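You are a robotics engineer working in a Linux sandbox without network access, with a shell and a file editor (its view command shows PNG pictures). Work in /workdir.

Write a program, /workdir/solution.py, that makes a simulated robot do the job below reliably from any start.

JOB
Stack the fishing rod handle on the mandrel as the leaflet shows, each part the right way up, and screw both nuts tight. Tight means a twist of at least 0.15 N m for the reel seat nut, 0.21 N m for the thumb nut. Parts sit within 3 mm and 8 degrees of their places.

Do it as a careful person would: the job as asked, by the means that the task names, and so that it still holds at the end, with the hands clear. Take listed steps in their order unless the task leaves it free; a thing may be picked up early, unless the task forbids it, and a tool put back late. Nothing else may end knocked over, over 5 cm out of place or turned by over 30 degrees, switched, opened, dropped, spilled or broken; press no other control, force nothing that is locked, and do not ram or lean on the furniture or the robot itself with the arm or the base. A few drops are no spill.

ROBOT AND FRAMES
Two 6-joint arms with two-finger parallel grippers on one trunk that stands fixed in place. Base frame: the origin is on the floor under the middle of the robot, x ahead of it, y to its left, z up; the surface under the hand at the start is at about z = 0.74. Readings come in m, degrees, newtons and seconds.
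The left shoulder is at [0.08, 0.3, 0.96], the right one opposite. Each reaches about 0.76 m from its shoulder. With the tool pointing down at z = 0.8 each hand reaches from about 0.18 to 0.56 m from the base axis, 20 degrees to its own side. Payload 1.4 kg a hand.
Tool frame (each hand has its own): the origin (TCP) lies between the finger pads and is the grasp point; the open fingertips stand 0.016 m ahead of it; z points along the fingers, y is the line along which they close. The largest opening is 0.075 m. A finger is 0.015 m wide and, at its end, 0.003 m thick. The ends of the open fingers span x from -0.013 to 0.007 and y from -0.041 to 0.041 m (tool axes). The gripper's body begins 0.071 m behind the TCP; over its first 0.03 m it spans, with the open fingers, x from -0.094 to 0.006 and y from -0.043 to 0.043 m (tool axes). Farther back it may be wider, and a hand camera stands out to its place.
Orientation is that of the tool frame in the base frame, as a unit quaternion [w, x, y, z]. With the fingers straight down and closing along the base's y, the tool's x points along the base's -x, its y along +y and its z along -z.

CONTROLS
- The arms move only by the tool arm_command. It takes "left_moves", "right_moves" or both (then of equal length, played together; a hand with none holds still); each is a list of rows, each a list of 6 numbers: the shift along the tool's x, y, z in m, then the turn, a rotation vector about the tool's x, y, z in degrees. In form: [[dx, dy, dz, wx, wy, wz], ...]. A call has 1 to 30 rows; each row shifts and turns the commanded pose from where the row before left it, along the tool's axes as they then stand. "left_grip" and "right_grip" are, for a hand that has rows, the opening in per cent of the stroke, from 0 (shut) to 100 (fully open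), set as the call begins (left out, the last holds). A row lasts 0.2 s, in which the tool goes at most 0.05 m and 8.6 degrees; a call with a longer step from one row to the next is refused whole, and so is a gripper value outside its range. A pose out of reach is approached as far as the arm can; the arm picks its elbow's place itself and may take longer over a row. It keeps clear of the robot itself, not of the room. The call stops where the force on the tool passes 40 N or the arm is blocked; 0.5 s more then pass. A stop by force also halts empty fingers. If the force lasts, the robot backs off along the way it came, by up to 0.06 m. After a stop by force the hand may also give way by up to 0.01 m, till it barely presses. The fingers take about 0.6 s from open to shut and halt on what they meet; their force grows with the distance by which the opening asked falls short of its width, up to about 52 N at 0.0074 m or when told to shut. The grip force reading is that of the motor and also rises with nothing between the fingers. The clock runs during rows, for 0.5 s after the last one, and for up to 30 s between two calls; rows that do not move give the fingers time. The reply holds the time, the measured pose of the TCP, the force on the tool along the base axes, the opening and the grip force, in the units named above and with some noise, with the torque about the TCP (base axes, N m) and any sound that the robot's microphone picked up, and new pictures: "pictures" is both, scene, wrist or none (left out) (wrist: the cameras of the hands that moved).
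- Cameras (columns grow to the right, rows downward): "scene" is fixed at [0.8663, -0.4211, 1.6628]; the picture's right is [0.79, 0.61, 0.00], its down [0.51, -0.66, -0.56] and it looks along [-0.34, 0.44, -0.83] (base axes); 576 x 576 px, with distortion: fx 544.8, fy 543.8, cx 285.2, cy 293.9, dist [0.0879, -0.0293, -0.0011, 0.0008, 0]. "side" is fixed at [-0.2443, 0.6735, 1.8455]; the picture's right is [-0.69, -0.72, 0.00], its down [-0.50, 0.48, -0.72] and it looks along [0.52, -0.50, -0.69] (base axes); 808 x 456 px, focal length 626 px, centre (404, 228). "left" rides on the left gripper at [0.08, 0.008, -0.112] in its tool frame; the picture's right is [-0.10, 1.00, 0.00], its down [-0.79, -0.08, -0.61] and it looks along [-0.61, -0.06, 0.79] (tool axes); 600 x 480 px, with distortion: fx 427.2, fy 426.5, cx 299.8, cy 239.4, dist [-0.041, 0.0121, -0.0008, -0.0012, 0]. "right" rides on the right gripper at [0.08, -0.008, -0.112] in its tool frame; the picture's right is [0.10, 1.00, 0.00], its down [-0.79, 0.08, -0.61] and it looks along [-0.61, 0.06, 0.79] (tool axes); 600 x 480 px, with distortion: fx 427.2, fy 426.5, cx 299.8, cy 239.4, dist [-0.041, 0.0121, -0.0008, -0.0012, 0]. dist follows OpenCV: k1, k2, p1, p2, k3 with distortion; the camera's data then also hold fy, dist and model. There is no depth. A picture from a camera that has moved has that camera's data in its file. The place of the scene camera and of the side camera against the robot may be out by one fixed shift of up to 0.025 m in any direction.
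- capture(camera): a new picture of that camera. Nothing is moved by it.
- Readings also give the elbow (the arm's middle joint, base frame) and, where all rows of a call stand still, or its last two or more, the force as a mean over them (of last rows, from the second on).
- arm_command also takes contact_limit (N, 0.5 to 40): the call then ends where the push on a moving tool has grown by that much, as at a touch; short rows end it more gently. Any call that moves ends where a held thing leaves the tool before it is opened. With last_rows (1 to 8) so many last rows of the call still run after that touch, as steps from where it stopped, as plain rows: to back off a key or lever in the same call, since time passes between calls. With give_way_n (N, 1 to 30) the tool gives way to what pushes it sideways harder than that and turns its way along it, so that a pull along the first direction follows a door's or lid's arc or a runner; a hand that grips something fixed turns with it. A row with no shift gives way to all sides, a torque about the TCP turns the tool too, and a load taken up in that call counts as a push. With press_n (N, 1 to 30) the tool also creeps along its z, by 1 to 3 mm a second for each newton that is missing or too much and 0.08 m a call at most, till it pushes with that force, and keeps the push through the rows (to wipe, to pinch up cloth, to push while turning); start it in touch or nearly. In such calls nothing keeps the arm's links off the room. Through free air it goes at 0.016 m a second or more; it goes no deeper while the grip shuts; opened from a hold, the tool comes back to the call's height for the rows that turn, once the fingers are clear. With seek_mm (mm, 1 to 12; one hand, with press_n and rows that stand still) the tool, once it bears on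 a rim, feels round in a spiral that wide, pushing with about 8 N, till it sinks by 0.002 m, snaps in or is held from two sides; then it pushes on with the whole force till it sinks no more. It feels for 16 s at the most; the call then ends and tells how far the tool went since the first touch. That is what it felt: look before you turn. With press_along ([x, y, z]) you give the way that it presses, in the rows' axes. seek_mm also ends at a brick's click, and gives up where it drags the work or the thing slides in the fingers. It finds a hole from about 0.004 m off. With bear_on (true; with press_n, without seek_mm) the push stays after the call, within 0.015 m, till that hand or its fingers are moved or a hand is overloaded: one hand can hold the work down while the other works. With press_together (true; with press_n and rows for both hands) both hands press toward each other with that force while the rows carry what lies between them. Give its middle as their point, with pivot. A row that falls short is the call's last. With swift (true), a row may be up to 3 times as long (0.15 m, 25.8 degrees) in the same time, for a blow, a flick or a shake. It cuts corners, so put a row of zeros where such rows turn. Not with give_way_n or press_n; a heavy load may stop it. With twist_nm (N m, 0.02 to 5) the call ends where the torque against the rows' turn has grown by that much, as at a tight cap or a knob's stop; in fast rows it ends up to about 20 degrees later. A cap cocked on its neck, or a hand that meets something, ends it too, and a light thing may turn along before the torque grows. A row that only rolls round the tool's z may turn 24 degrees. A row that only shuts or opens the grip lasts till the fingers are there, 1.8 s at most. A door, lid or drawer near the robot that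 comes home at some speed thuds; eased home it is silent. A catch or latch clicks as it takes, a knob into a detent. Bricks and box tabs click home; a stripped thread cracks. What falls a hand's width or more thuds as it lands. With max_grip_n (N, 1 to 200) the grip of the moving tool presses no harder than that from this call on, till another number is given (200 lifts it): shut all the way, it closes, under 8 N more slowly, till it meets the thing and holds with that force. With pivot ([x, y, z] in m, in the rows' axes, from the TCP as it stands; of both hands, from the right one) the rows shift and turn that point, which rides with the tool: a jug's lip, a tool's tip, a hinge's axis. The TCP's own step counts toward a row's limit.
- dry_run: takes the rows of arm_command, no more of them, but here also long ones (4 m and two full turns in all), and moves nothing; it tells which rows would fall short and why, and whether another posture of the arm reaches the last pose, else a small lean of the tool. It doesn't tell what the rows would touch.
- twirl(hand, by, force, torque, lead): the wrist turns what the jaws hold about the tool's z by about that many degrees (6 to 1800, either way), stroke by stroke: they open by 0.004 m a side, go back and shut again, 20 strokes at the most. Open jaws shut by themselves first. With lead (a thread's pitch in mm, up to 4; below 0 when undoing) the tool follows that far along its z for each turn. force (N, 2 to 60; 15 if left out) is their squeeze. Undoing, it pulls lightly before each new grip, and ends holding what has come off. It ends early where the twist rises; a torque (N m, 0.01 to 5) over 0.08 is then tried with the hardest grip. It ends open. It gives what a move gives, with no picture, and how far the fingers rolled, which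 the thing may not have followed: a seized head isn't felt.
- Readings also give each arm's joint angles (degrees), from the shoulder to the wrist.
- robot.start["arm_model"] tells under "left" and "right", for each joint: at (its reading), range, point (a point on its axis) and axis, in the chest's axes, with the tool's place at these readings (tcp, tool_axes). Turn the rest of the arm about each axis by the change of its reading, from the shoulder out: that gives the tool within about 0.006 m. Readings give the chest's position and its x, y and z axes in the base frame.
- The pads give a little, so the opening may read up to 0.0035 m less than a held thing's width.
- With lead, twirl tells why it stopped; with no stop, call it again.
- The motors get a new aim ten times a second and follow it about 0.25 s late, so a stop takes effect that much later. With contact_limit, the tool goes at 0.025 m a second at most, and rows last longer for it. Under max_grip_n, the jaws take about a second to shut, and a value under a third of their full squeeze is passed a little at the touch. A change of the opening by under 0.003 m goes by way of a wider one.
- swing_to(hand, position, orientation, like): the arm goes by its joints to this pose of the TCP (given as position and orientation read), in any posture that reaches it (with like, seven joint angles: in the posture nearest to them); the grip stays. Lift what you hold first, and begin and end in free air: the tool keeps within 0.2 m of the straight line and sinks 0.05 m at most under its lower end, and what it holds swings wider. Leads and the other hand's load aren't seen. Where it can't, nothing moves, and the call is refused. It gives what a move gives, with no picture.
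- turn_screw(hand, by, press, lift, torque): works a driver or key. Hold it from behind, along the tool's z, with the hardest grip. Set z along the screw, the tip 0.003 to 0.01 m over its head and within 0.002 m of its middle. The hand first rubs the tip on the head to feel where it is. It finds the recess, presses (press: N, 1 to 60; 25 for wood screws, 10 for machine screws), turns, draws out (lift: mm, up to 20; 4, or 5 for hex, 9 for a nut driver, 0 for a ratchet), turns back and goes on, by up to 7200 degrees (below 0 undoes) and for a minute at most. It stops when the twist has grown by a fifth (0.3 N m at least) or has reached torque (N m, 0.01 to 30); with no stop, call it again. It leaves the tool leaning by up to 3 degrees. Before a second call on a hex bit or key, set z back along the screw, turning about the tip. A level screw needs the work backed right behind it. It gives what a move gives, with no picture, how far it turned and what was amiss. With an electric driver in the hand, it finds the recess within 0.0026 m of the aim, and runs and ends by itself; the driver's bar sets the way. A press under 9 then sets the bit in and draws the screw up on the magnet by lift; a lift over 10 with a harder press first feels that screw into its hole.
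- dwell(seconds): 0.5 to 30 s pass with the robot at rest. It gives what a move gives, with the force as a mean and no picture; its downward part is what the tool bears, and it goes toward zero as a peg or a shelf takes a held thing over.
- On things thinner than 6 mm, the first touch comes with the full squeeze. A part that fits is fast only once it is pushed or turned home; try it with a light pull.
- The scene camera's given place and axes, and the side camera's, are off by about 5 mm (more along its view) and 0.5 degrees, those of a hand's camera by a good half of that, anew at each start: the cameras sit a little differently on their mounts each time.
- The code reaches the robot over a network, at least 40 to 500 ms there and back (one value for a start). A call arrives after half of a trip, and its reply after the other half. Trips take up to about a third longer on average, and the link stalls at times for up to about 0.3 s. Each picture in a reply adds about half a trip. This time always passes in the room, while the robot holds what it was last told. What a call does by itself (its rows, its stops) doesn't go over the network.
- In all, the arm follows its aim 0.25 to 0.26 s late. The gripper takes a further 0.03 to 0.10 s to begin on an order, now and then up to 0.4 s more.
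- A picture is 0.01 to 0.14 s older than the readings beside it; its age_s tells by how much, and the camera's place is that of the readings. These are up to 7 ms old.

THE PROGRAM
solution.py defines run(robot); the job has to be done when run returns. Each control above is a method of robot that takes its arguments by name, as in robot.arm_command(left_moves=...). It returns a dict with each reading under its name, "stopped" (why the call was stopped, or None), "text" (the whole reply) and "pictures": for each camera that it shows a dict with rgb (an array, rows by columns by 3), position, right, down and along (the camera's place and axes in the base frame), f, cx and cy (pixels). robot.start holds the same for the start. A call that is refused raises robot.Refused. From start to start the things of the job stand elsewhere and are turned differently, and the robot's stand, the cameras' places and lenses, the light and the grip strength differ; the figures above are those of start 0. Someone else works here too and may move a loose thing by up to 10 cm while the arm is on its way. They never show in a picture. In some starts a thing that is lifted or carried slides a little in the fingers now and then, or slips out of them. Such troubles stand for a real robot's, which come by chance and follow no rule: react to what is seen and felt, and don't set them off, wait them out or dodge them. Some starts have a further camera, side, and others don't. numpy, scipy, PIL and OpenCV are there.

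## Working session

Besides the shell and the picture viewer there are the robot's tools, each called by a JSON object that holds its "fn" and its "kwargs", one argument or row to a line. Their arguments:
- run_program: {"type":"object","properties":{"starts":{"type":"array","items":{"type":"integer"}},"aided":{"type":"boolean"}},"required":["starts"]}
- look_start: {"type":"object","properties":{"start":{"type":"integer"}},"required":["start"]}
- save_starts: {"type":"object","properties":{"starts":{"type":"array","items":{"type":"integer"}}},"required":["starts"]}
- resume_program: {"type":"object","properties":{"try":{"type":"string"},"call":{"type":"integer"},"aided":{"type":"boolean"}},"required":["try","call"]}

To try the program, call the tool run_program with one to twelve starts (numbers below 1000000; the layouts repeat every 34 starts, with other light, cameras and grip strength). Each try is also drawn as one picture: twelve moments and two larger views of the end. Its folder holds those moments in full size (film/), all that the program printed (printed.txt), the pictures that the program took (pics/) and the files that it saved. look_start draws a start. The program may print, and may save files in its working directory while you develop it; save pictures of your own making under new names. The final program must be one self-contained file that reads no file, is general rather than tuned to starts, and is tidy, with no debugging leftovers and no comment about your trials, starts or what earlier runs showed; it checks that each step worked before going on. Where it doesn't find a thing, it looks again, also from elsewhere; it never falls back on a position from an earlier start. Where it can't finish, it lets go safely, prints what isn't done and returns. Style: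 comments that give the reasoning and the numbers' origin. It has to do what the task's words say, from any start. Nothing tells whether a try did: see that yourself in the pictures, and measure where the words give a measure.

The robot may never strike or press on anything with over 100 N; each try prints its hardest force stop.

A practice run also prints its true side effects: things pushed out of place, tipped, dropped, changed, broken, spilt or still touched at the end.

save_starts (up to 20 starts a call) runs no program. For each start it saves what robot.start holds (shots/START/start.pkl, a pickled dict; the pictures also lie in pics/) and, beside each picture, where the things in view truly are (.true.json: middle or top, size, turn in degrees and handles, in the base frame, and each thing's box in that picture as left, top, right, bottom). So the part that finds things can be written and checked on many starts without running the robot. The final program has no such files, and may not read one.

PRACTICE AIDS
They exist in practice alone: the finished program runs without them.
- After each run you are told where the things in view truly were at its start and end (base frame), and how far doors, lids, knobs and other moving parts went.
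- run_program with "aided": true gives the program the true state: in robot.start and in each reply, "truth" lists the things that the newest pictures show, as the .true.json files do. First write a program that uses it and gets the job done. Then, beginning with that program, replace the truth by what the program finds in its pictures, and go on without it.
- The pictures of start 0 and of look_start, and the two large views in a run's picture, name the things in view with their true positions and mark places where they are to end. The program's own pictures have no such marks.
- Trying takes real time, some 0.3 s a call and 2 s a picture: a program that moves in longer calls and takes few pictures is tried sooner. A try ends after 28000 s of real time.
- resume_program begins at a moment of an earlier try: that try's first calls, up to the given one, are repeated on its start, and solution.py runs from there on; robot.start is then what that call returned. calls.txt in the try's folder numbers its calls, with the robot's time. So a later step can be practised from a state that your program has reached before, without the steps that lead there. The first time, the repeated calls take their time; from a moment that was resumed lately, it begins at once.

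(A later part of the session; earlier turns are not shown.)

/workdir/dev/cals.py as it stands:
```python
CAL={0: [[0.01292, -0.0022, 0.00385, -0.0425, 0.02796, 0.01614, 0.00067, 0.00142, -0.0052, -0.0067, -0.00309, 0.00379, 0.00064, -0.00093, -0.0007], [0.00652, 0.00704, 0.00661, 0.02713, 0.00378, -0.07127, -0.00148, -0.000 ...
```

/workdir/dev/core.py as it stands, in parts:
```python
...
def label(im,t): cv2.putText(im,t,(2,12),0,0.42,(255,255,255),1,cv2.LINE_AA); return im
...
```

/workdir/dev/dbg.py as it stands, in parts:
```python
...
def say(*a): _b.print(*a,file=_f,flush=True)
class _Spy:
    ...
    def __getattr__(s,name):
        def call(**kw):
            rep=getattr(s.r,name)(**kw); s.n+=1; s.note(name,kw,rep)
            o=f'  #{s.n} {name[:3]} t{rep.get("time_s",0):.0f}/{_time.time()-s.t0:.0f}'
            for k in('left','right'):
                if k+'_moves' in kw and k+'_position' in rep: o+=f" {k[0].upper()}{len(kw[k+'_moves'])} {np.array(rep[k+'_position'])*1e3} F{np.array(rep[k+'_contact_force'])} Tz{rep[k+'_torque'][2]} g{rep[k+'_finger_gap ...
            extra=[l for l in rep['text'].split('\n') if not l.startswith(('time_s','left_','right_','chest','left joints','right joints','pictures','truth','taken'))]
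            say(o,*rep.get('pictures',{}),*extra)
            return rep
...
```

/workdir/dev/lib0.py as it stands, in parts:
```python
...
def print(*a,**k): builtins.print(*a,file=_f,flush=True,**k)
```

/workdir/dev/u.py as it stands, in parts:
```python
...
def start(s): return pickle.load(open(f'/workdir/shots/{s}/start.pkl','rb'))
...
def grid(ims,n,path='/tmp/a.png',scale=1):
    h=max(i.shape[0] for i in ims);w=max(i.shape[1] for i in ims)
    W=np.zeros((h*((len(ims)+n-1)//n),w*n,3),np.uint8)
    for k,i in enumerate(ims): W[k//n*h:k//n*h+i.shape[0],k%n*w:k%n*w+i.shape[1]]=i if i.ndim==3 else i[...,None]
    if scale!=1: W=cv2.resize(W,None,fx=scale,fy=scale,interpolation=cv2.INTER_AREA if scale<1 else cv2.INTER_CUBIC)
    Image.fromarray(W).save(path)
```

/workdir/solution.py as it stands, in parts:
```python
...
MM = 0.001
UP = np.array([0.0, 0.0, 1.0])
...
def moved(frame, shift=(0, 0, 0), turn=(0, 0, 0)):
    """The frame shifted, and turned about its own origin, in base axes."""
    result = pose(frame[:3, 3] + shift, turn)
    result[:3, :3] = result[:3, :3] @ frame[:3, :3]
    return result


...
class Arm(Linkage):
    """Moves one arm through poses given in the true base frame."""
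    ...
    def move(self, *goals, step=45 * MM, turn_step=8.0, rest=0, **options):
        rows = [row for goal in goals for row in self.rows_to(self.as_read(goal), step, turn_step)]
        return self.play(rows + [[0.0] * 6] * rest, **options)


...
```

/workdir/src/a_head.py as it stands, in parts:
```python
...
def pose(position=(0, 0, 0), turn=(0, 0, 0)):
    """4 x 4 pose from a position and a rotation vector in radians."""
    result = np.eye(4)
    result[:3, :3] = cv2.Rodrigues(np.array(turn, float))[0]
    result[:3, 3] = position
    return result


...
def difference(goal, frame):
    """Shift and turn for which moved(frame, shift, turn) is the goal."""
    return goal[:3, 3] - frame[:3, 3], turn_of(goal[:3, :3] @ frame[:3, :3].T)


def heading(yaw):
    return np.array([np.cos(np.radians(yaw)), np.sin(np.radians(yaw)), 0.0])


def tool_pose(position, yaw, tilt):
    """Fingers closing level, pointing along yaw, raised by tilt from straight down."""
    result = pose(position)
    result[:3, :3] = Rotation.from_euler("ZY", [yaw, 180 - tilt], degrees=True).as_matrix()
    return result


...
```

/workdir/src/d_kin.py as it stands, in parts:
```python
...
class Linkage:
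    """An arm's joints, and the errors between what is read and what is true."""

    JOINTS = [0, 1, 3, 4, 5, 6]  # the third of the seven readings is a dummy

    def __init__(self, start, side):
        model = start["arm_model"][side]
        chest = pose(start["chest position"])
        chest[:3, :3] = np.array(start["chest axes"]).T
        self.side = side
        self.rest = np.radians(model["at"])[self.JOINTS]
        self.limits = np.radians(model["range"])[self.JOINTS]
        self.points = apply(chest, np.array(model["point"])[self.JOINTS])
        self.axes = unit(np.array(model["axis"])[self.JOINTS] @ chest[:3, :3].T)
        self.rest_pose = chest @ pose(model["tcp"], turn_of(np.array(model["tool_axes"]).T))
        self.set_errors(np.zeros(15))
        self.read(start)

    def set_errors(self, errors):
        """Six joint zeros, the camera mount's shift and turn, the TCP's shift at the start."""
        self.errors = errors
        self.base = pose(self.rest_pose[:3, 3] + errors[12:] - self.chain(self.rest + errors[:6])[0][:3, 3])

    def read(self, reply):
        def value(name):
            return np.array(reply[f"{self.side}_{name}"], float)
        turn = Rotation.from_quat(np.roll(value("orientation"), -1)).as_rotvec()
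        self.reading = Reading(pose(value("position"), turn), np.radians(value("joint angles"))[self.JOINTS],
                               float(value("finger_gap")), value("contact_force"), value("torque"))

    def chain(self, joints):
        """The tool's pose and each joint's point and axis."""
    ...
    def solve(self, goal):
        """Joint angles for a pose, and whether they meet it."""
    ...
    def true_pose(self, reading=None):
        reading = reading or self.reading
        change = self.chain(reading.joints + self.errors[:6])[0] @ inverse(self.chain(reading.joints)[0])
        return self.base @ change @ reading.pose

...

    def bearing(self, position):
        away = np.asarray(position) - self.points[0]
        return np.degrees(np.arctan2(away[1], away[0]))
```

```bash
cd /workdir; f=runs/007_start0/out.txt; grep -A19 -m1 '== cork' $f | tail -11 | grep -v "^{" | cut -c1-150;  grep -A7 '== sliding' $f | cut -c1-190; grep -h -i 'stop' runs/007*/out.txt | cut -c1-260; echo; grep -B1 "^{" runs/007_start8/out.txt | grep -v '^--' | paste - - | sed "s/'size.*'tilt'/ tilt/; s/'name'://; s/'foot_top_z.*}//; s/'centre'://; s/arm t[^F]*F/F/; s/Tz[^ ]* //" | cut -c1-130 | tail -n +4
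```

```text
  #36 cap t0/83 right
corr [0.6 1.4 0. ]
  #37 arm t59/84 L1 [ 497.7   71.8 1047.8] F[-0.6  0.1  0.2] Tz-0.02 g26.9/52
  #38 arm t59/85 L1 [ 497.5   70.8 1046.3] F[-0.3 -0.4  0.6] Tz-0.05 g26.9/52
  #39 arm t60/86 L1 [ 498.2   70.8 1046.5] F[-1.6 -0.3 -2.3] Tz0.01 g26.9/52
  #40 arm t62/89 L8 [ 502.    66.8 1035.5] F[-7.7  3.4 13. ] Tz-0.01 g26.6/52 left
  #41 arm t65/93 L11 [523.1  59.4 951.7] F[ 8.1 -3.   3. ] Tz0.01 g26.9/52 left
  #42 arm t66/95 L3 [500.3  70.4 926.3] F[-0.8  0.2  0. ] Tz0.01 g47.7/0 heard: thud, thud
  #43 arm t68/96 L3 [422.9 111.6 920.5] F[ 1.2  0.3 -0.1] Tz0.01 g47.7/0 left
== sliding hood [ 434. -267.  749.] 5.043792723129102
  #132 arm t205/306 R12 [ 413.1 -267.6  809.4] F[-1.6  0.7  0.8] Tz0.0 g46.1/0 right
  #133 arm t206/308 R3 [ 425.5 -266.4  777.9] F[-1.2  0.1  0.8] Tz-0.02 g46.1/0
  #134 arm t207/309 R2 [ 425.5 -266.7  772.1] F[-0.8  0.4  1. ] Tz0.01 g46.1/0 right
err [ 0.3 -0.3  0.9]
  #135 arm t208/311 R1 [ 427.2 -265.7  773.9] F[-0.2  0.2  0.8] Tz0.04 g23.0/52
  #136 arm t210/313 R4 [ 425.8 -265.5  812.1] F[-0.1 -0.6 -1.3] Tz0.01 g22.7/52 right
  #137 arm t212/315 L6 [ 423.3  127.9 1023.5] F[-1.9  0.6 -0.9] Tz-0.06 g74.6/0
  #138 arm t214/318 R15 [ 425.7  -94.7 1022.8] F[1.1 0.7 1.4] Tz0.02 g0.0/40 right heard: thud stopped in row 9 (right hand): the held thing left the tool; the commanded pose is now the measured one
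  #149 arm t224/332 R4 [ 464.5  101.3 1052.4] F[ 0.3 -3.2  0.2] Tz-0.01 g45.8/0 right stops so far: 1, the hardest at 40 N stopped in row 4 (left hand): the force on the tool passed its limit at 40 N (the readings are from after the stop) (hand on the other ar
  #150 arm t227/335 R12 [ 458.3 -139.5  809.3] F[-0.3  0.1  0. ] Tz-0.03 g42.6/0 right stops so far: 1, the hardest at 40 N
  #151 arm t228/336 R3 [ 474.7 -135.7  776.7] F[-0.9  0.  -0.3] Tz-0.05 g42.6/0 stops so far: 1, the hardest at 40 N
  #152 arm t229/338 R2 [ 477.6 -133.6  774.2] F[-0.6  0.   0.5] Tz0.02 g42.6/0 right stops so far: 1, the hardest at 40 N
  #153 arm t230/339 R1 [ 478.9 -132.7  774.9] F[-0.9 -0.5  0.3] Tz0.01 g22.7/52 stops so far: 1, the hardest at 40 N
  #154 arm t231/342 R3 [ 475.8 -135.2  812. ] F[ 1.   0.3 -0.2] Tz-0.01 g22.7/52 right stops so far: 1, the hardest at 40 N
  #155 arm t235/346 R13 [ 484.1   60.2 1049.1] F[0.9 0.7 0.6] Tz0.01 g22.7/52 right stops so far: 1, the hardest at 40 N
  #157 arm t236/349 R1 [ 487.6   62.3 1047.9] F[-1.3 -0.5 -0.6] Tz-0.01 g22.7/52 stops so far: 1, the hardest at 40 N
  #158 arm t236/349 R1 [ 490.9   60.5 1052.3] F[-1.9 -1.  -0.8] Tz-0.01 g22.7/52 stops so far: 1, the hardest at 40 N
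  #159 arm t237/350 R1 [ 490.9   59.5 1052.9] F[-3.  -2.4 -1.3] Tz0.01 g22.7/52 stops so far: 1, the hardest at 40 N
  #160 arm t238/351 R1 [ 491.6   59.4 1054.5] F[-0.6 -0.6  0. ] Tz-0.07 g22.7/51 stops so far: 1, the hardest at 40 N
  #161 arm t240/355 R8 [ 491.9   59.9 1027. ] F[0.9 0.9 0.7] Tz-0.04 g22.7/52 right stops so far: 1, the hardest at 40 N
  #162 arm t242/358 R6 [491.2  57.3 991.5] F[-0.4  0.7  0.8] Tz-0.03 g22.7/52 right stops so far: 1, the hardest at 40 N
  #164 arm t244/363 R8 [490.8  57.8 967.9] F[-1.  -0.1  0.1] Tz0.01 g22.7/52 right stops so far: 1, the hardest at 40 N
  #165 arm t246/364 R3 [490.5  57.6 967.1] F[ 0.1  0.3 -0.6] Tz-0.05 g42.9/0 stops so far: 1, the hardest at 40 N
  #166 arm t247/366 R3 [421.9   2.3 967.2] F[0.2 0.8 0.2] Tz0.01 g42.9/0 right stops so far: 1, the hardest at 40 N
  #167 arm t249/368 R10 [ 501.  -203.5  807.6] F[-0.9  0.2 -0.3] Tz-0.04 g43.8/0 right stops so far: 1, the hardest at 40 N
  #168 arm t251/369 R3 [ 514.3 -201.3  774.5] F[-1.   0.3  0.5] Tz-0.01 g43.8/0 stops so far: 1, the hardest at 40 N
  #169 arm t252/370 R2 [ 516.8 -200.   774.3] F[-0.7 -0.2  0.2] Tz-0.02 g43.8/0 right stops so far: 1, the hardest at 40 N
  #170 arm t253/372 R1 [ 516.9 -199.   773.4] F[ 0.7 -0.1 -0.1] Tz-0.01 g23.7/52 stops so far: 1, the hardest at 40 N
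  #171 arm t254/374 R3 [ 515.1 -199.9  809.6] F[ 0.6 -0.4 -1.2] Tz0.02 g23.7/52 right stops so far: 1, the hardest at 40 N
  #172 arm t258/379 R14 [ 483.    61.  1051.9] F[-0.5 -0.7 -0.8] Tz-0.02 g23.7/52 right stops so far: 1, the hardest at 40 N
  #174 arm t259/381 R1 [ 484.3   63.  1053.5] F[-1.3 -0.9 -0.9] Tz-0.01 g23.7/52 stops so far: 1, the hardest at 40 N
  #175 arm t259/382 R1 [ 488.4   62.2 1057.7] F[-2.  -1.2 -0.7] Tz0.01 g23.7/52 stops so far: 1, the hardest at 40 N
  #176 arm t260/383 R1 [ 490.2   60.1 1059.9] F[-1.1 -0.7 -0.4] Tz-0.02 g23.7/52 stops so far: 1, the hardest at 40 N
  #177 arm t261/383 R1 [ 489.3   60.3 1058.2] F[0.9 1.  0.1] Tz-0.01 g23.7/52 stops so far: 1, the hardest at 40 N
  #178 arm t263/386 R7 [ 488.6   58.2 1033.3] F[-1.5 -1.  -2.1] Tz0.0 g23.7/52 right stops so far: 1, the hardest at 40 N
  #179 arm t265/389 R6 [488.3  58.2 998.6] F[ 0.7 -0.3  0.3] Tz-0.05 g23.7/52 right stops so far: 1, the hardest at 40 N
  #83 arm t152/197 L11 [ 513.    61.9 1017.5] F[-4.4  1.4  0.6] Tz0.06 g26.4/60 left stops so far: 1, the hardest at 42 N stopped in row 6 (left hand): the force on the tool passed its limit at 42 N (the readings are from after the stop); the commanded pose is
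  #84 arm t154/199 L3 [ 513.2   61.7 1015.5] F[ 0.1  0.6 -0.7] Tz-0.03 g47.6/0 stops so far: 1, the hardest at 42 N
  #85 arm t156/201 L5 [418.7 112.8 923.4] F[ 0.7 -0.7  0.1] Tz0.01 g47.6/0 left stops so far: 1, the hardest at 42 N
  #86 arm t159/204 R10 [ 452.  -193.2  806.2] F[-0.9 -0.2  0.1] Tz0.0 g48.0/0 right stops so far: 1, the hardest at 42 N
  #87 arm t160/206 R3 [ 467.6 -189.7  775. ] F[-1.  -0.4  1.1] Tz0.0 g48.0/0 stops so far: 1, the hardest at 42 N
  #88 arm t161/209 R2 [ 469.1 -190.1  771. ] F[-0.9  0.5  0.7] Tz0.03 g48.0/0 right stops so far: 1, the hardest at 42 N
  #89 arm t163/213 R1 [ 470.2 -189.1  770.7] F[0.4 0.2 0.5] Tz0.01 g26.6/60 stops so far: 1, the hardest at 42 N
  #90 arm t165/217 R4 [ 466.9 -190.1  809.9] F[-0.3 -0.2 -0.8] Tz0.01 g26.6/60 right stops so far: 1, the hardest at 42 N
  #91 arm t167/220 L6 [ 426.7  128.4 1019.8] F[-2.1  0.6 -0.9] Tz-0.03 g74.4/0 stops so far: 1, the hardest at 42 N
  #92 arm t171/226 R14 [ 487.9   59.6 1058.2] F[ 0.8 -0.6  0.8] Tz0.03 g26.6/60 right stops so far: 1, the hardest at 42 N
  #94 arm t172/230 R1 [ 497.3   62.6 1058. ] F[-2.9 -1.9 -0.9] Tz-0.03 g26.6/59 stops so far: 1, the hardest at 42 N
  #95 arm t174/231 R1 [ 499.6   61.4 1057.1] F[ 0.3  0.7 -0.1] Tz-0.02 g26.6/60 stops so far: 1, the hardest at 42 N
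  #96 arm t176/234 R8 [ 500.2   62.1 1043.9] F[-5.8 -4.2 11.5] Tz-0.05 g26.6/60 right stops so far: 1, the hardest at 42 N
  #97 arm t179/239 R11 [523.5  81.8 994.3] F[-12.1  -8.2  23.7] Tz0.01 g22.0/60 right stops so far: 1, the hardest at 42 N
  #98 arm t181/241 R3 [503.2  63.9 941. ] F[-0.3  0.1  0. ] Tz0.0 g48.0/0 heard: thud stops so far: 1, the hardest at 42 N
  #99 arm t182/244 R3 [432.4   6.2 935.7] F[1.6 0.9 0.2] Tz0.01 g48.0/0 right stops so far: 1, the hardest at 42 N
  #100 arm t186/247 R12 [ 493.3 -295.7  835.6] F[-0.8 -0.8  0.2] Tz0.0 g44.0/0 right stops so far: 1, the hardest at 42 N
  #101 arm t187/248 R3 [ 508.9 -294.9  805. ] F[-1.2 -0.4  1.2] Tz0.01 g44.0/0 stops so far: 1, the hardest at 42 N
  #102 arm t188/250 R2 [ 509.2 -295.1  799.4] F[-0.3  0.4  0.5] Tz0.02 g44.0/0 right stops so far: 1, the hardest at 42 N
  #103 arm t190/251 R1 [ 510.  -294.5  800.7] F[0.  0.2 0.5] Tz0.03 g16.8/61 stops so far: 1, the hardest at 42 N
  #104 arm t192/254 R4 [ 508.  -294.1  840.3] F[ 0.6 -1.4 -2.4] Tz0.04 g16.8/60 right stops so far: 1, the hardest at 42 N
  #105 arm t196/261 R16 [ 486.9   56.9 1087.5] F[0.8 0.9 0.4] Tz-0.03 g16.8/60 right stops so far: 1, the hardest at 42 N
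  #107 arm t197/265 R1 [ 494.8   58.3 1087.5] F[-1.2 -1.4 -1.2] Tz-0.03 g16.8/60 stops so far: 1, the hardest at 42 N
  #108 arm t198/266 R1 [ 495.9   58.8 1085.7] F[-1.1 -0.7 -1.1] Tz0.0 g16.8/60 stops so far: 1, the hardest at 42 N
  #109 arm t199/267 R1 [ 496.    59.1 1087.4] F[-0.4 -0.6  0.1] Tz-0.05 g16.8/60 stops so far: 1, the hardest at 42 N
  #110 arm t202/271 R8 [ 497.    60.5 1073.7] F[-6.  -3.7  9.2] Tz-0.03 g16.8/60 right stops so far: 1, the hardest at 42 N
  #111 arm t204/275 R14 [ 509.9   72.1 1058.3] F[-15.1 -13.4   7.2] Tz-0.07 g16.4/60 right stops so far: 2, the hardest at 45 N stopped in row 9 (right hand): the force on the tool passed its limit at 45 N (the readings are from after the stop); the commanded 
  #112 arm t208/279 R3 [ 508.9   71.5 1062.9] F[-0.4  0.1  0.3] Tz0.03 g44.4/0 heard: thud stops so far: 2, the hardest at 45 N
  #113 arm t209/281 R5 [429.    2.6 926.5] F[ 1.   0.9 -0.3] Tz0.0 g44.4/0 right stops so far: 2, the hardest at 45 N
  #114 arm t212/284 L9 [381.  202.6 799.1] F[-0.3 -0.1 -0.3] Tz-0.02 g41.6/0 left stops so far: 2, the hardest at 45 N
  #115 arm t214/285 L3 [393.5 198.5 767.6] F[-0.7  0.3  1.4] Tz0.02 g41.6/0 stops so far: 2, the hardest at 45 N
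  #116 arm t215/288 L2 [400.5 195.5 766.8] F[-0.2  0.1  1.1] Tz0.0 g41.6/0 left stops so far: 2, the hardest at 45 N
  #117 arm t217/290 L1 [400.7 195.8 766.9] F[-0.2 -0.2 -0.3] Tz-0.02 g22.6/60 stops so far: 2, the hardest at 45 N
  #118 arm t218/292 L3 [395.7 197.1 804.1] F[ 0.2 -0.6 -1.2] Tz0.03 g22.4/60 left stops so far: 2, the hardest at 45 N
  #119 arm t220/294 R6 [ 433.3  -14.8 1028.4] F[-1.4 -0.2 -0.8] Tz0.04 g75.0/0 stops so far: 2, the hardest at 45 N
  #120 arm t224/298 L12 [ 498.1   68.6 1053. ] F[0.6 0.2 0. ] Tz0.04 g22.4/60 left stops so far: 2, the hardest at 45 N
  #122 arm t225/301 L1 [ 498.7   68.6 1053.6] F[-1.9  0.4  0.1] Tz0.01 g22.4/60 stops so far: 2, the hardest at 45 N
  #123 arm t226/302 L1 [ 500.3   69.4 1058.3] F[-1.2  0.3 -0.9] Tz-0.01 g22.4/60 stops so far: 2, the hardest at 45 N
  #124 arm t229/306 L8 [ 499.1   69.5 1031.4] F[ 1.3 -1.2 -0.1] Tz0.01 g22.4/60 left stops so far: 2, the hardest at 45 N
  #125 arm t231/309 L6 [498.3  70.7 996.8] F[-0.4 -1.3 -0.2] Tz0.01 g22.4/60 left stops so far: 2, the hardest at 45 N
  #127 arm t236/336 L20 [498.3  71.  925.7] F[-0.5 -0.7  0.9] Tz0.04 g22.4/60 left stops so far: 2, the hardest at 45 N
  #128 arm t238/343 L3 [497.5  71.2 923.5] F[0.4 0.3 0.2] Tz0.0 g41.6/0 stops so far: 2, the hardest at 45 N
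  #129 arm t240/346 L4 [417.8 113.9 923.8] F[ 0.7  0.7 -0.4] Tz-0.04 g41.6/0 left stops so far: 2, the hardest at 45 N
  #130 arm t243/349 R11 [ 414.1 -254.4  799.7] F[-0.3 -0.3  1. ] Tz0.02 g46.0/0 right stops so far: 2, the hardest at 45 N
  #131 arm t244/350 R3 [ 431.1 -251.8  771.3] F[-0.3 -0.3  3.3] Tz-0.01 g46.0/0 stops so far: 2, the hardest at 45 N
  #132 arm t246/354 R2 [ 435.6 -246.9  770.7] F[-1.3  0.   3.5] Tz0.02 g46.0/0 right stops so far: 2, the hardest at 45 N
  #133 arm t247/356 R1 [ 435.7 -246.9  770.2] F[-1.7  1.1  4.4] Tz0.01 g24.4/60 stops so far: 2, the hardest at 45 N
  #134 arm t249/360 R3 [ 428.9 -251.   803.7] F[ 1.4  0.1 -1.9] Tz0.0 g24.4/60 right stops so far: 2, the hardest at 45 N
  #135 arm t251/362 L6 [ 426.   130.3 1019.5] F[-1.2  0.7 -0.9] Tz0.0 g74.4/0 stops so far: 2, the hardest at 45 N
  #136 arm t255/368 R15 [ 490.7   59.2 1047.8] F[1.3 0.  1. ] Tz0.02 g24.2/60 right stops so far: 2, the hardest at 45 N
  #138 arm t256/370 R1 [ 497.9   61.3 1046.5] F[-1.6 -2.3 -1.8] Tz-0.04 g24.2/60 stops so far: 2, the hardest at 45 N
  #139 arm t257/371 R1 [ 499.    62.1 1052.8] F[-1.1 -0.3 -1.1] Tz-0.03 g24.2/60 stops so far: 2, the hardest at 45 N
  #140 arm t258/372 R1 [ 497.7   62.1 1055. ] F[-1.1 -0.3 -0.7] Tz0.04 g24.2/60 stops so far: 2, the hardest at 45 N
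  #141 arm t261/375 R8 [ 496.9   61.6 1028.6] F[1.1 1.6 0.5] Tz-0.01 g24.0/59 right stops so far: 2, the hardest at 45 N
  #142 arm t263/378 R6 [496.7  61.7 993.8] F[ 0.2 -0.9  0.2] Tz-0.03 g24.0/60 right stops so far: 2, the hardest at 45 N
  #144 arm t267/391 R11 [497.5  61.7 958.1] F[-0.3 -0.2 -0.1] Tz-0.02 g24.0/60 right stops so far: 2, the hardest at 45 N
  #145 arm t268/396 R3 [496.8  61.8 957.4] F[-0.5 -0.4  1.1] Tz0.02 g46.0/0 stops so far: 2, the hardest at 45 N
  #146 arm t270/398 R3 [427.3   6.5 956.8] F[1.5 0.2 0.3] Tz0.05 g46.0/0 right stops so far: 2, the hardest at 45 N
  #147 arm t273/401 R13 [ 528.8 -157.3  798.1] F[-1.4 -0.8  0.3] Tz-0.02 g43.2/0 right stops so far: 2, the hardest at 45 N
  #148 arm t275/402 R3 [ 543.5 -162.6  769.2] F[-1.  -0.3  1.2] Tz0.0 g43.2/0 stops so far: 2, the hardest at 45 N
  #149 arm t276/404 R2 [ 546.9 -159.5  769.3] F[-0.8 -1.5  0.9] Tz0.01 g43.2/0 right stops so far: 2, the hardest at 45 N
  #150 arm t278/407 R1 [ 547.9 -159.7  769.1] F[-1.1 -0.6  2.2] Tz0.0 g22.8/60 stops so far: 2, the hardest at 45 N
  #151 arm t279/409 R3 [ 543.5 -162.5  802.5] F[ 1.6  0.4 -0.6] Tz-0.01 g22.8/60 right stops so far: 2, the hardest at 45 N
  #152 arm t283/416 R16 [ 489.8   57.8 1040.6] F[-2.2 -2.4 -2. ] Tz0.02 g22.8/59 right stops so far: 2, the hardest at 45 N
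  #154 arm t285/418 R1 [ 493.8   59.3 1041.9] F[-1.4 -1.5 -0.9] Tz-0.04 g22.8/59 stops so far: 2, the hardest at 45 N
  #155 arm t286/419 R1 [ 494.1   59.8 1047.4] F[-2.8 -2.1 -1.9] Tz0.02 g22.8/60 stops so far: 2, the hardest at 45 N
  #156 arm t288/424 R8 [ 493.4   58.4 1020.9] F[1.  2.  0.7] Tz0.01 g22.8/60 right stops so far: 2, the hardest at 45 N
  #157 arm t291/427 R6 [493.5  58.7 987.2] F[ 0.1 -0.8  0.9] Tz-0.02 g22.8/60 right stops so far: 2, the hardest at 45 N
  #159 arm t294/438 R8 [494.4  59.6 965.8] F[-0.8 -1.5  0.9] Tz-0.01 g22.8/60 right stops so far: 2, the hardest at 45 N
  #160 arm t295/445 R3 [493.4  58.8 959.8] F[0.8 0.9 0.9] Tz0.01 g42.8/0 stops so far: 2, the hardest at 45 N
  #161 arm t297/447 R3 [423.4   3.1 961.3] F[ 1.9  1.6 -0.3] Tz0.03 g42.8/0 right stops so far: 2, the hardest at 45 N
  #162 arm t300/450 R11 [ 526.3 -245.2  799.2] F[-1.4 -1.5  1.7] Tz-0.02 g43.8/0 right stops so far: 2, the hardest at 45 N
  #163 arm t302/452 R3 [ 543.9 -244.5  771.5] F[-0.9 -0.2  2.5] Tz-0.03 g43.8/0 stops so far: 2, the hardest at 45 N
  #164 arm t303/454 R2 [ 548.1 -240.1  771.2] F[-1.1 -0.2  0.9] Tz0.03 g43.8/0 right stops so far: 2, the hardest at 45 N
  #165 arm t304/456 R1 [ 549.1 -240.   771.3] F[-0.4 -0.1  0.3] Tz0.02 g24.4/60 stops so far: 2, the hardest at 45 N
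  #166 arm t306/459 R3 [ 542.3 -244.1  803. ] F[ 1.3  0.7 -0.9] Tz-0.02 g24.4/60 right stops so far: 2, the hardest at 45 N
  #167 arm t310/463 R15 [ 490.8   57.9 1048.1] F[1.4 0.4 2.7] Tz0.0 g24.4/60 right stops so far: 2, the hardest at 45 N
  #169 arm t311/466 R1 [ 496.8   58.9 1047.7] F[-2.2 -0.6 -0.4] Tz-0.02 g24.4/60 stops so far: 2, the hardest at 45 N
  #170 arm t312/467 R1 [ 498.4   61.  1053.9] F[-2.5 -0.9 -0.4] Tz-0.01 g24.4/60 stops so far: 2, the hardest at 45 N
  #171 arm t315/471 R8 [ 498.2   61.  1026.6] F[ 1.3 -0.2  0.4] Tz-0.04 g24.4/60 right stops so far: 2, the hardest at 45 N
  #172 arm t317/474 R6 [497.4  60.2 992. ] F[0.2 0.3 0.2] Tz-0.01 g24.4/60 right stops so far: 2, the hardest at 45 N

  #22 F[ 0.6 -0.7  0.7] g26.6/60 left	{ 'dark burl ring',  [0.501, 0.06, 1.036],  tilt: 4, 
  #26 F[ 0.9 -0.8  0.3] g26.6/60 left	{ 'dark burl ring',  [0.5, 0.06, 1.011],  tilt: 4,  err [-0.2 -0.5  1.4]
  #27 F[ 0.3 -0.6  0.2] g26.6/60 left	{ 'dark burl ring',  [0.5, 0.06, 0.918],  tilt: 4,  err [ 0.1 -0.1 -0.3]
  #35 F[0.  0.1 0.7] g26.8/60 left	{ 'cork ring',  [0.5, 0.06, 1.042],  tilt: 0, 
  #41 F[ 0.7 -0.2  0.3] g26.8/60 left	{ 'cork ring',  [0.5, 0.061, 1.019],  tilt: 0,  err [ 1.1 -0.1  0.2]
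  #42 F[-0.8 -0.3  0.8] g26.8/60 left	{ 'cork ring',  [0.5, 0.06, 0.923],  tilt: 0,  err [ 0.6 -0.  -1.4]
  #50 F[-0.5  0.2  0.1] g26.6/59 left	{ 'green burl ring',  [0.502, 0.058, 1.035],  tilt: 1, 
  #53 F[ 1.  -0.8  0.3] g26.6/60 left	{ 'green burl ring',  [0.5, 0.06, 1.008],  tilt: 1,  err [ 0.3 -0.4  3.8]
  #54 F[-0.1 -0.3  0.5] g26.4/60 left	{ 'green burl ring',  [0.5, 0.06, 0.915],  tilt: 1,  err [ 0.9 -0.1  1.8]
  #62 F[0.7 0.  0.2] g27.4/60 left	{ 'cork ring',  [0.5, 0.062, 1.042],  tilt: 0, 
  #68 F[ 1.3 -1.6  0.4] g27.4/60 left	{ 'cork ring',  [0.5, 0.061, 1.019],  tilt: 0,  err [ 1.3  0.1 -0.2]
  #69 F[-0.3  0.4  1.5] g27.4/60 left	{ 'cork ring',  [0.5, 0.06, 0.923],  tilt: 0,  err [ 0.8 -0.6 -1.6]
  #77 F[-0.2 -0.1 -0.2] g26.4/59 left	{ 'red burl ring',  [0.498, 0.062, 1.034],  tilt: 1, 
  #82 F[-10.6   4.5  14.3] g26.4/60 left	{ 'red burl ring',  [0.501, 0.06, 1.03],  tilt: 2,  err [ -0.3   0.2 -13.2]
  #83 F[-4.4  1.4  0.6] g26.4/60 left stops so far: 1, the hardest at 42 N stopped in row 6 (left hand): the force on the tool pas
  #92 F[ 0.8 -0.6  0.8] g26.6/60 right stops so far: 1, the hardest at 42 N	{ 'trim ring',  [0.489, 0.058, 1.039],  tilt: 1, 
  #96 F[-5.8 -4.2 11.5] g26.6/60 right stops so far: 1, the hardest at 42 N	{ 'trim ring',  [0.501, 0.06, 1.028],  tilt: 1,  err [
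  #97 F[-12.1  -8.2  23.7] g22.0/60 right stops so far: 1, the hardest at 42 N	{ 'trim ring',  [0.502, 0.062, 1.024],  tilt: 41,  
  #105 F[0.8 0.9 0.4] g16.8/60 right stops so far: 1, the hardest at 42 N	{ 'reel seat',  [0.491, 0.058, 1.079],  tilt: 2, 
  #110 F[-6.  -3.7  9.2] g16.8/60 right stops so far: 1, the hardest at 42 N	{ 'reel seat',  [0.501, 0.062, 1.068],  tilt: 2,  err
  #111 F[-15.1 -13.4   7.2] g16.4/60 right stops so far: 2, the hardest at 45 N stopped in row 9 (right hand): the force on the to
  #120 F[0.6 0.2 0. ] g22.4/60 left stops so far: 2, the hardest at 45 N	{ 'wooden insert',  [0.498, 0.059, 1.043],  tilt: 1, 
  #124 F[ 1.3 -1.2 -0.1] g22.4/60 left stops so far: 2, the hardest at 45 N	{ 'wooden insert',  [0.5, 0.06, 1.022],  tilt: 1,  err
  #125 F[-0.4 -1.3 -0.2] g22.4/60 left stops so far: 2, the hardest at 45 N	{ 'wooden insert',  [0.499, 0.061, 0.987],  tilt: 0, ]
  #127 F[-0.5 -0.7  0.9] g22.4/60 left stops so far: 2, the hardest at 45 N	{ 'wooden insert',  [0.499, 0.061, 0.917],  tilt: 0,  
  #136 F[1.3 0.  1. ] g24.2/60 right stops so far: 2, the hardest at 45 N	{ 'sliding hood',  [0.493, 0.057, 1.032],  tilt: 3, 
  #141 F[1.1 1.6 0.5] g24.0/59 right stops so far: 2, the hardest at 45 N	{ 'sliding hood',  [0.499, 0.059, 1.012],  tilt: 4,  err
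  #142 F[ 0.2 -0.9  0.2] g24.0/60 right stops so far: 2, the hardest at 45 N	{ 'sliding hood',  [0.499, 0.059, 0.978],  tilt: 0, ]
  #144 F[-0.3 -0.2 -0.1] g24.0/60 right stops so far: 2, the hardest at 45 N	{ 'sliding hood',  [0.499, 0.06, 0.942],  tilt: 4,  e
  #152 F[-2.2 -2.4 -2. ] g22.8/59 right stops so far: 2, the hardest at 45 N	{ 'cushion ring',  [0.496, 0.058, 1.028],  tilt: 2, 
  #156 F[1.  2.  0.7] g22.8/60 right stops so far: 2, the hardest at 45 N	{ 'cushion ring',  [0.499, 0.06, 1.007],  tilt: 2,  err 
  #157 F[ 0.1 -0.8  0.9] g22.8/60 right stops so far: 2, the hardest at 45 N	{ 'cushion ring',  [0.499, 0.06, 0.974],  tilt: 0, ]
  #159 F[-0.8 -1.5  0.9] g22.8/60 right stops so far: 2, the hardest at 45 N	{ 'cushion ring',  [0.501, 0.061, 0.953],  tilt: 2,  
  #167 F[1.4 0.4 2.7] g24.4/60 right stops so far: 2, the hardest at 45 N	{ 'reel seat nut',  [0.493, 0.057, 1.031],  tilt: 2, 
  #171 F[ 1.3 -0.2  0.4] g24.4/60 right stops so far: 2, the hardest at 45 N	{ 'reel seat nut',  [0.501, 0.059, 1.009],  tilt: 3, 
  #172 F[0.2 0.3 0.2] g24.4/60 right stops so far: 2, the hardest at 45 N	{ 'reel seat nut',  [0.5, 0.059, 0.974],  tilt: 0, ]
```

```bash
cd /workdir; cat >> dev/core.py <<'E'
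def readlog(d):
    d=glob.glob(f'/workdir/runs/{d}')[0]; f=open(d+'/log.pkl','rb'); L=[]
    while True:
        try: L.append(pickle.load(f))
        except EOFError: return L
def pic(r,c): p=dict(r['pictures'][c]); p['rgb']=cv2.imdecode(p['rgb'],1); return p
E
cat > /tmp/s.py <<'E'
exec(open('/workdir/dev/core.py').read())
L=readlog('007_start8'); ims=[];last=None
for i,(n,kw,r) in enumerate(L):
    if n=='capture':
        c=kw['camera'];o=[k for k in L[i-1][2]['pictures']][0]
        ims.append(label(np.ascontiguousarray(np.hstack([pic(L[i-1][2],o)['rgb'][330:110:-1,400:200:-1],pic(r,c)['rgb'][330:110:-1,400:200:-1]])),str(i)))
grid(ims,4)
E
python3 /tmp/s.py
```

```text
(no output)
```

View /tmp/a.png

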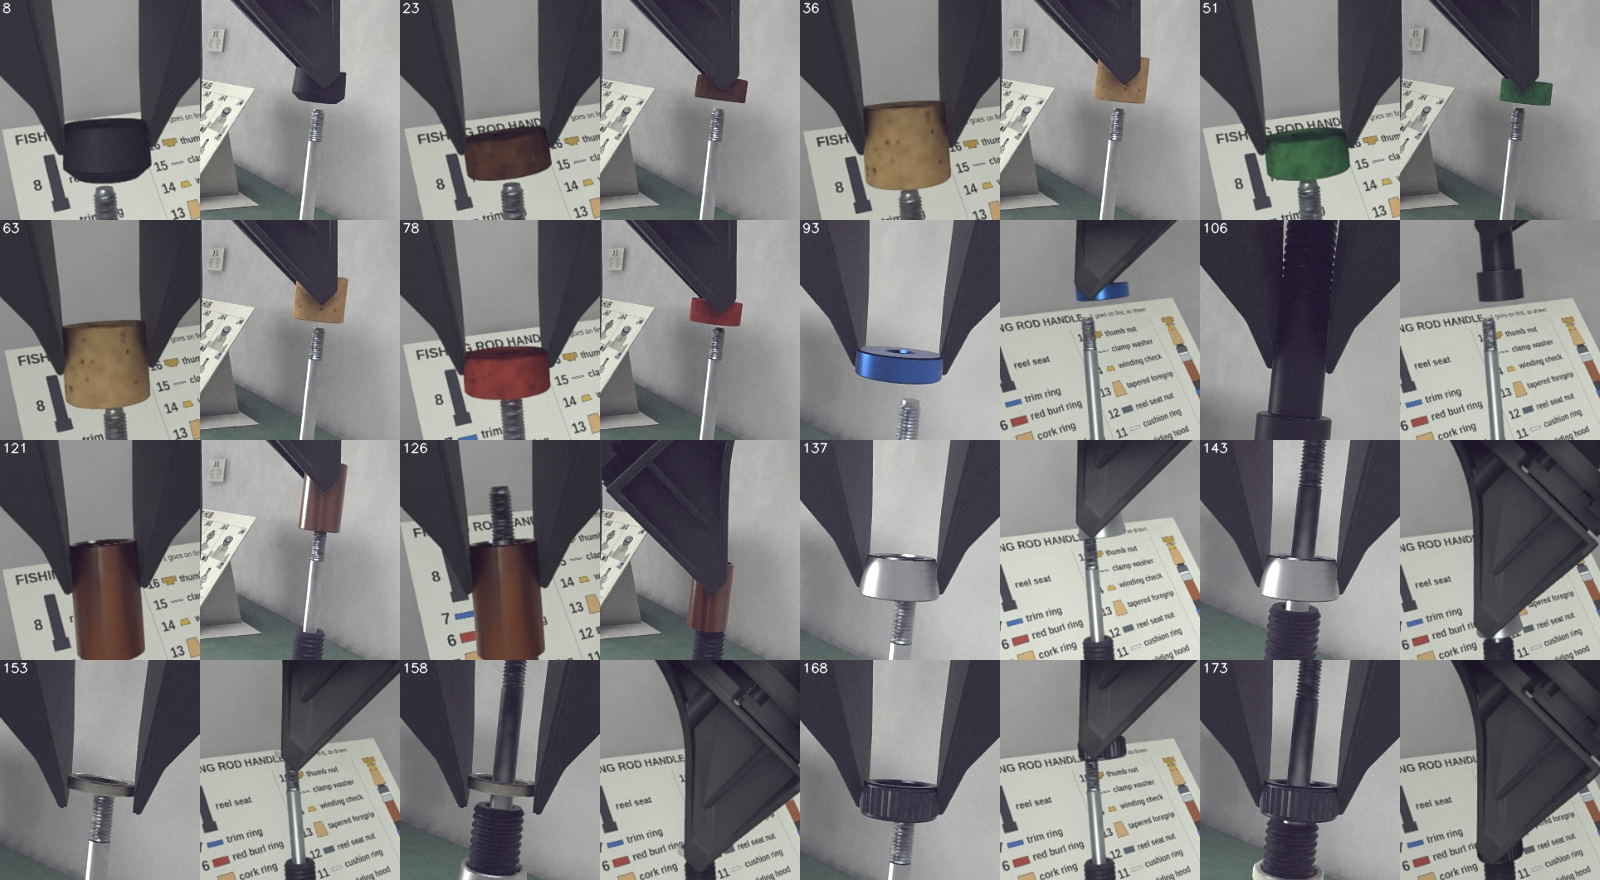

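```bash
cd /workdir; sed -i "s/'pictures','truth','taken'))/'pictures','truth','taken','stops so far'))/" dev/dbg.py; cat > /tmp/s.py <<'E'
exec(open('/workdir/dev/core.py').read())
np.set_printoptions(precision=1)
st=start(0)
for k in('left','right'):
    a=Linkage(st,k)
    for z in(0.885,0.96,1.03):
        o=f'{k} {z}'
        for t in(35,45,55,65,75,90):
            ok=[y for y in range(-150,151,5) if a.solve(tool_pose([.5,.06,z]-.005*heading(y),y,t))[1]]
            o+=f' | {t}: {ok[0]}..{ok[-1]}{"*" if len(ok)!=(ok[-1]-ok[0])//5+1 else ""}' if ok else f' | {t}: -'
        print(o)
# stiffness
for run in('007_start0','007_start8'):
    L=readlog(run); A={k:Linkage(L[0][2],k) for k in('left','right')}; aim={k:A[k].reading.pose for k in A}; D=[];T=[]
    for n,kw,r in L[1:]:
        for k,a in A.items():
            if k+'_moves' in kw:
                a.read(r)
                for row in kw[k+'_moves']: aim[k]=aim[k]@pose(row[:3],np.radians(row[3:]))
                if r['stopped']: aim[k]=a.reading.pose; continue
                fr,P,Ax=a.chain(a.reading.joints);J=np.r_[np.cross(Ax,fr[:3,3]-P).T,Ax.T]
                D.append(np.linalg.solve(J,np.concatenate(difference(a.reading.pose,aim[k]))));T.append(J.T@np.r_[a.reading.force,a.reading.torque])
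    D=np.array(D);T=np.array(T); big=abs(T).max(1)>2.5
    print(big.sum(),(T[big]**2).sum(0)/(T*D)[big].sum(0),'free dq deg',np.round(np.degrees(np.percentile(D[~big],[5,50,95],axis=0)),2).tolist())
E
python3 /tmp/s.py; sed -n 170,175p runs/007_start8/calls.txt | cut -c1-150; tail -2 runs/007_start8/calls.txt | cut -c1-150
```

```text
left 0.885 | 35: -110..55 | 45: -110..55 | 55: -110..50 | 65: -105..50 | 75: -105..45 | 90: -95..35
left 0.96 | 35: -100..40 | 45: -100..45 | 55: -100..45 | 65: -100..45 | 75: -100..45 | 90: -95..35
left 1.03 | 35: -80..20 | 45: -90..30 | 55: -95..35 | 65: -95..40 | 75: -95..40 | 90: -95..35
right 0.885 | 35: -15..95 | 45: -25..100 | 55: -25..105 | 65: -30..110 | 75: -30..110 | 90: -30..105
right 0.96 | 35: 5..75 | 45: -10..90 | 55: -20..100 | 65: -25..105 | 75: -30..105 | 90: -30..105
right 1.03 | 35: - | 45: 5..75 | 55: -10..90 | 65: -20..95 | 75: -25..100 | 90: -30..105
11 [14.   0.5 -0.2 -0.7 -4.9  1.3] free dq deg [[-0.5, -0.78, -1.11, -0.38, -1.59, -1.83], [0.06, -0.12, 0.05, 0.28, -0.08, -0.06], [0.31, 1.0, 0.63, 1.98, 0.36, 0.34]]
4 [3320.5  512.   302.8   15.2   30.6  -24.9] free dq deg [[-0.41, -0.49, -0.28, -0.83, -0.36, -0.69], [-0.06, 0.11, 0.29, -0.04, 0.01, -0.09], [0.24, 0.73, 1.05, 1.0, 0.35, 0.27]]
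170 312.1 s arm_command
171 314.6 s arm_command
172 316.8 s arm_command
173 317.2 s capture
172 316.8 s arm_command
173 317.2 s capture
```

```bash
cd /workdir; python3 - <<'E'
s=open('/tmp/s.py').read()
s=s[:s.index("st=start")]+s[s.index("# stiffness"):s.index("    print(big.sum")]+"    for d,t in list(zip(D[big],T[big]))[:4]: print(np.degrees(d),t,(t/d).round())\n"
exec(s)
E
```

```text
[ 0.1 -0.9 -0.7 -0.3 -0.   0.1] [ 0.5 -6.5 -3.   0.2 -0.2  0.1] [305. 416. 247. -37. 312.  27.]
[ 0.2 -1.  -0.4 -1.2  0.   0.1] [ 0.3 -6.7 -3.6 -0.3 -0.2  0. ] [ 108.  390.  490.   14. -424.   14.]
[-0.1 -0.1 -0.7 -7.6  0.1 -0.1] [-0.6 -1.5 -3.4 -1.9  0.2 -0. ] [273. 917. 260.  14.  82.  19.]
[  -4.6 -258.2  518.9 -263.1    0.3   -0.9] [-2.5 -5.1 -2.9 -0.8  0.1  0. ] [31.  1. -0.  0. 28. -3.]
[-0.2 -1.3  0.4 -0.7 -0.3 -0.3] [ 0.5 -7.5 -3.6  0.1 -0.2  0. ] [-158.  343. -478.  -10.   42.   -7.]
[ 0.1 -0.8 -0.9  0.4 -0.  -0. ] [ 0.2 -6.8 -3.6 -0.5  0.   0. ] [  81.  462.  233.  -71.  -46. -462.]
[ 0.  -1.2 -1.7 -9.3 -0.5 -0. ] [  0.8 -13.8  -7.3  -2.2  -0.2   0. ] [1152.  656.  242.   14.   24. -222.]
[ 0.1 -0.8 -0.8  0.2 -0.2  0.1] [ 0.5 -5.5 -2.8 -0.4 -0.1  0. ] [ 315.  394.  212. -103.   31.   29.]
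```

```bash
cd /workdir; python3 - <<'E'
import pickle
d=pickle.load(open('/workdir/shots/0/start.pkl','rb'));e=pickle.load(open('/workdir/shots/8/start.pkl','rb'))
open('/workdir/dev/cals.py','a').write('AM='+repr({0:d['arm_model'],8:e['arm_model']})+'\n')
s=open('src/d_kin.py').read()
s=s.replace("    def bearing(",'''    def pushing(self, frame, force, torque=(0, 0, 0)):
        """The aim with which the tool, held at frame, exerts just this force and torque."""
        at, points, axes = self.chain(self.solve(frame)[0])
        slope = np.r_[np.cross(axes, at[:3, 3] - points).T, axes.T]
        give = slope @ (slope.T @ np.r_[force, torque] / self.STIFFNESS)
        return moved(frame, give[:3], give[3:])

    def bearing(''').replace("is a dummy\n","is a dummy\n    STIFFNESS = np.array([300, 400, 250, 14, 14, 14])  # N m per radian, from load against lag\n")
open('src/d_kin.py','w').write(s)
E
cat > dev/e4.py <<'E'
M=np.array([0.5,0.060,1.026])
def run(robot):
    s=0 if robot.start['time_s']<100 else 8
    say('arm_model' in robot.start); robot.start['arm_model']=AM[s]
    robot=_Spy(robot); L,R=A=[Arm(robot,'left'),Arm(robot,'right')]
    for a,e in zip(A,CAL[s]): a.set_errors(np.array(e))
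    def tr(r,n): return [(t['centre'],t['yaw'],t['tilt']) for t in r['truth'] if t['name']==n][0]
    if s==0:
        c=np.array(tr(robot.start,'dark burl ring')[0]); g0=moved(L.true_pose(),M+UP*.0065-c); y=L.bearing(M); B=np.array([heading(y),heading(y+90),UP])
        for dx in(-2.4,-1.2,0,1.2,2.4):
            for dy in(-2.4,-1.2,0,1.2,2.4):
                g=moved(g0,np.array([dx,dy,0])@B*MM)
                def rel(): return f'{B@difference(L.true_pose(),g0)[0]*1e3} F{B@L.reading.force}'
                L.move(moved(g,UP*.004)); o=rel()
                L.move(moved(g,-UP*.006),step=.003); o+=' | '+rel(); h=L.true_pose()
                L.move(*[L.pushing(h,-2.5*UP+1.5*heading(y+p)) for p in range(180,180+720,60)],L.pushing(h,-2.5*UP)); o+=' | '+rel()
                say('R',dx,dy,o); h=L.true_pose(); L.move(h,moved(h,UP*(g[2,3]+.005-h[2,3])),step=.005)
    else:
        c=np.array(tr(robot.start,'reel seat nut')[0]); g0=moved(R.true_pose(),np.r_[M[:2]-c[:2],0]); y0=R.bearing(M)
        L.move(tool_pose([.42,.22,1.0],-60,50))
        def about(g,d): return pose(M,UP*np.radians(d))@pose(-M)@g
        def look(t):
            r=robot.capture(camera='right'); say('R',t,tr(r,'reel seat nut'),tr(r,'reel seat'),R.true_pose()[2,3]*1e3,R.reading.force)
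        R.move(moved(g0,-UP*.008),step=.002); look('down'); h=R.true_pose()
        R.move(*[R.pushing(h,-2.5*UP+1.5*heading(y0+p)) for p in range(180,180+720,60)],R.pushing(h,-2.5*UP)); look('wig')
        at=0
        for k in range(7):
            g=moved(g0,UP*(R.true_pose()[2,3]-g0[2,3]))
            R.move(*[R.pushing(about(g,d),-2.5*UP*(k<3)) for d in np.arange(at,-45.1,-7.5)]); look('turned')
            R.move(about(g,-45),gap=.04,rest=1); look('open')
            g=moved(g0,UP*(R.true_pose()[2,3]-g0[2,3]))
            R.move(*[about(g,d) for d in np.arange(-45,45.1,7.5)]); at=45
            R.move(rest=1,gap=0,max_grip_n=20)
E
cat src/[a-e]_*.py dev/dbg.py dev/cals.py dev/e4.py > solution.py
```

```text
(no output)
```

{"fn": "resume_program", "kwargs": {
  "try": "007_start0",
  "call": 21,
  "aided": true
}}

```text
start 0: the program ran to its end; ended at 211 s after 100 calls; force stops 0; side effects: rod burl is still touched; picture: runs/008_start0/film.png
truly, at the start (base frame, m): butt cap middle [0.524, 0.262, 0.758], turned -102.0 degrees; dark burl ring middle [0.639, 0.371, 0.755], turned -102.0 degrees; cork ring middle [0.538, 0.326, 0.762], turned -102.0 degrees; green burl ring middle [0.612, 0.244, 0.755], turned -102.0 degrees; cork ring middle [0.551, 0.39, 0.762], turned -102.0 degrees; red burl ring middle [0.626, 0.308, 0.755], turned -102.0 degrees; trim ring middle [0.432, -0.202, 0.753], turned -88.0 degrees; reel seat middle [0.524, -0.264, 0.793], turned -88.0 degrees; wooden insert middle [0.401, 0.141, 0.759], turned -98.0 degrees; sliding hood middle [0.434, -0.267, 0.755], turned -88.0 degrees; cushion ring middle [0.487, -0.135, 0.759], turned -88.0 degrees; tapered foregrip middle [0.582, 0.317, 0.764],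 turned -102.0 degrees; winding check middle [0.477, -0.2, 0.753], turned -88.0 degrees; clamp washer middle [0.43, -0.137, 0.758], turned -88.0 degrees; reel seat nut middle [0.525, -0.199, 0.754], turned -88.0 degrees; thumb nut middle [0.402, 0.01, 0.747], turned -125.0 degrees
truly, at the end (base frame, m): butt cap middle [0.5, 0.06, 0.773], turned -120.0 degrees; dark burl ring middle [0.524, 0.053, 1.036], turned -136.0 degrees; cork ring middle [0.538, 0.326, 0.762], turned -102.0 degrees; green burl ring middle [0.612, 0.244, 0.755], turned -102.0 degrees; cork ring middle [0.551, 0.39, 0.762], turned -102.0 degrees; red burl ring middle [0.626, 0.308, 0.755], turned -102.0 degrees; trim ring middle [0.432, -0.202, 0.753], turned -88.0 degrees; reel seat middle [0.524, -0.264, 0.793], turned -88.0 degrees; wooden insert middle [0.401, 0.141, 0.759], turned -98.0 degrees; sliding hood middle [0.434, -0.267, 0.755], turned -88.0 degrees; cushion ring middle [0.487, -0.135, 0.759], turned -88.0 degrees; tapered foregrip middle [0.582, 0.317, 0.764], turned -102.0 degrees; winding check middle [0.477, -0.2, 0.753], turned -88.0 degrees; clamp washer middle [0.43, -0.137, 0.758], turned -88.0 degrees; reel seat nut middle [0.525, -0.199, 0.754], turned -88.0 degrees; thumb nut middle [0.402, 0.01, 0.747], turned -125.0 degrees
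```

{"fn": "resume_program", "kwargs": {
  "try": "007_start8",
  "call": 172,
  "aided": true
}}

```text
start 8: the program ran to its end; ended at 411 s after 47 calls; force stops 2, the hardest at 45 N; side effects: none; picture: runs/009_start8/film.png
truly, at the start (base frame, m): butt cap middle [0.474, 0.261, 0.758], turned -108.0 degrees; dark burl ring middle [0.6, 0.356, 0.755], turned -108.0 degrees; cork ring middle [0.494, 0.322, 0.762], turned -108.0 degrees; green burl ring middle [0.559, 0.233, 0.755], turned -108.0 degrees; cork ring middle [0.514, 0.384, 0.762], turned -108.0 degrees; red burl ring middle [0.58, 0.294, 0.755], turned -108.0 degrees; trim ring middle [0.475, -0.191, 0.753], turned -121.0 degrees; reel seat middle [0.518, -0.294, 0.793], turned -121.0 degrees; wooden insert middle [0.405, 0.189, 0.759], turned -72.0 degrees; sliding hood middle [0.441, -0.247, 0.755], turned -121.0 degrees; cushion ring middle [0.557, -0.165, 0.759], turned -121.0 degrees; tapered foregrip middle [0.537, 0.308, 0.764], turned -108.0 degrees; winding check middle [0.513, -0.215, 0.753], turned -121.0 degrees; clamp washer middle [0.509, -0.136, 0.758], turned -121.0 degrees; reel seat nut middle [0.555, -0.239, 0.754], turned -121.0 degrees; thumb nut middle [0.343, 0.064, 0.747], turned -76.0 degrees
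truly, at the end (base frame, m): butt cap middle [0.5, 0.06, 0.773], turned -139.0 degrees; dark burl ring middle [0.5, 0.06, 0.788], turned -139.0 degrees; cork ring middle [0.5, 0.06, 0.807], turned -139.0 degrees; green burl ring middle [0.5, 0.06, 0.826], turned -143.0 degrees; cork ring middle [0.5, 0.06, 0.845], turned -143.0 degrees; red burl ring middle [0.5, 0.06, 0.864], turned -141.0 degrees; trim ring middle [0.5, 0.06, 0.874], turned -119.0 degrees; reel seat middle [0.5, 0.06, 0.922], turned -112.0 degrees; wooden insert middle [0.501, 0.059, 0.913], turned 139.0 degrees; sliding hood middle [0.5, 0.06, 0.939], turned 131.0 degrees; cushion ring middle [0.5, 0.06, 0.947], turned 167.0 degrees; tapered foregrip middle [0.537, 0.308, 0.764], turned -108.0 degrees; winding check middle [0.514, -0.216, 0.753], turned -121.0 degrees; clamp washer middle [0.509, -0.137, 0.758], turned -121.0 degrees; reel seat nut middle [0.5, 0.06, 0.963], turned 139.0 degrees; thumb nut middle [0.343, 0.064, 0.747], turned -76.0 degrees
```

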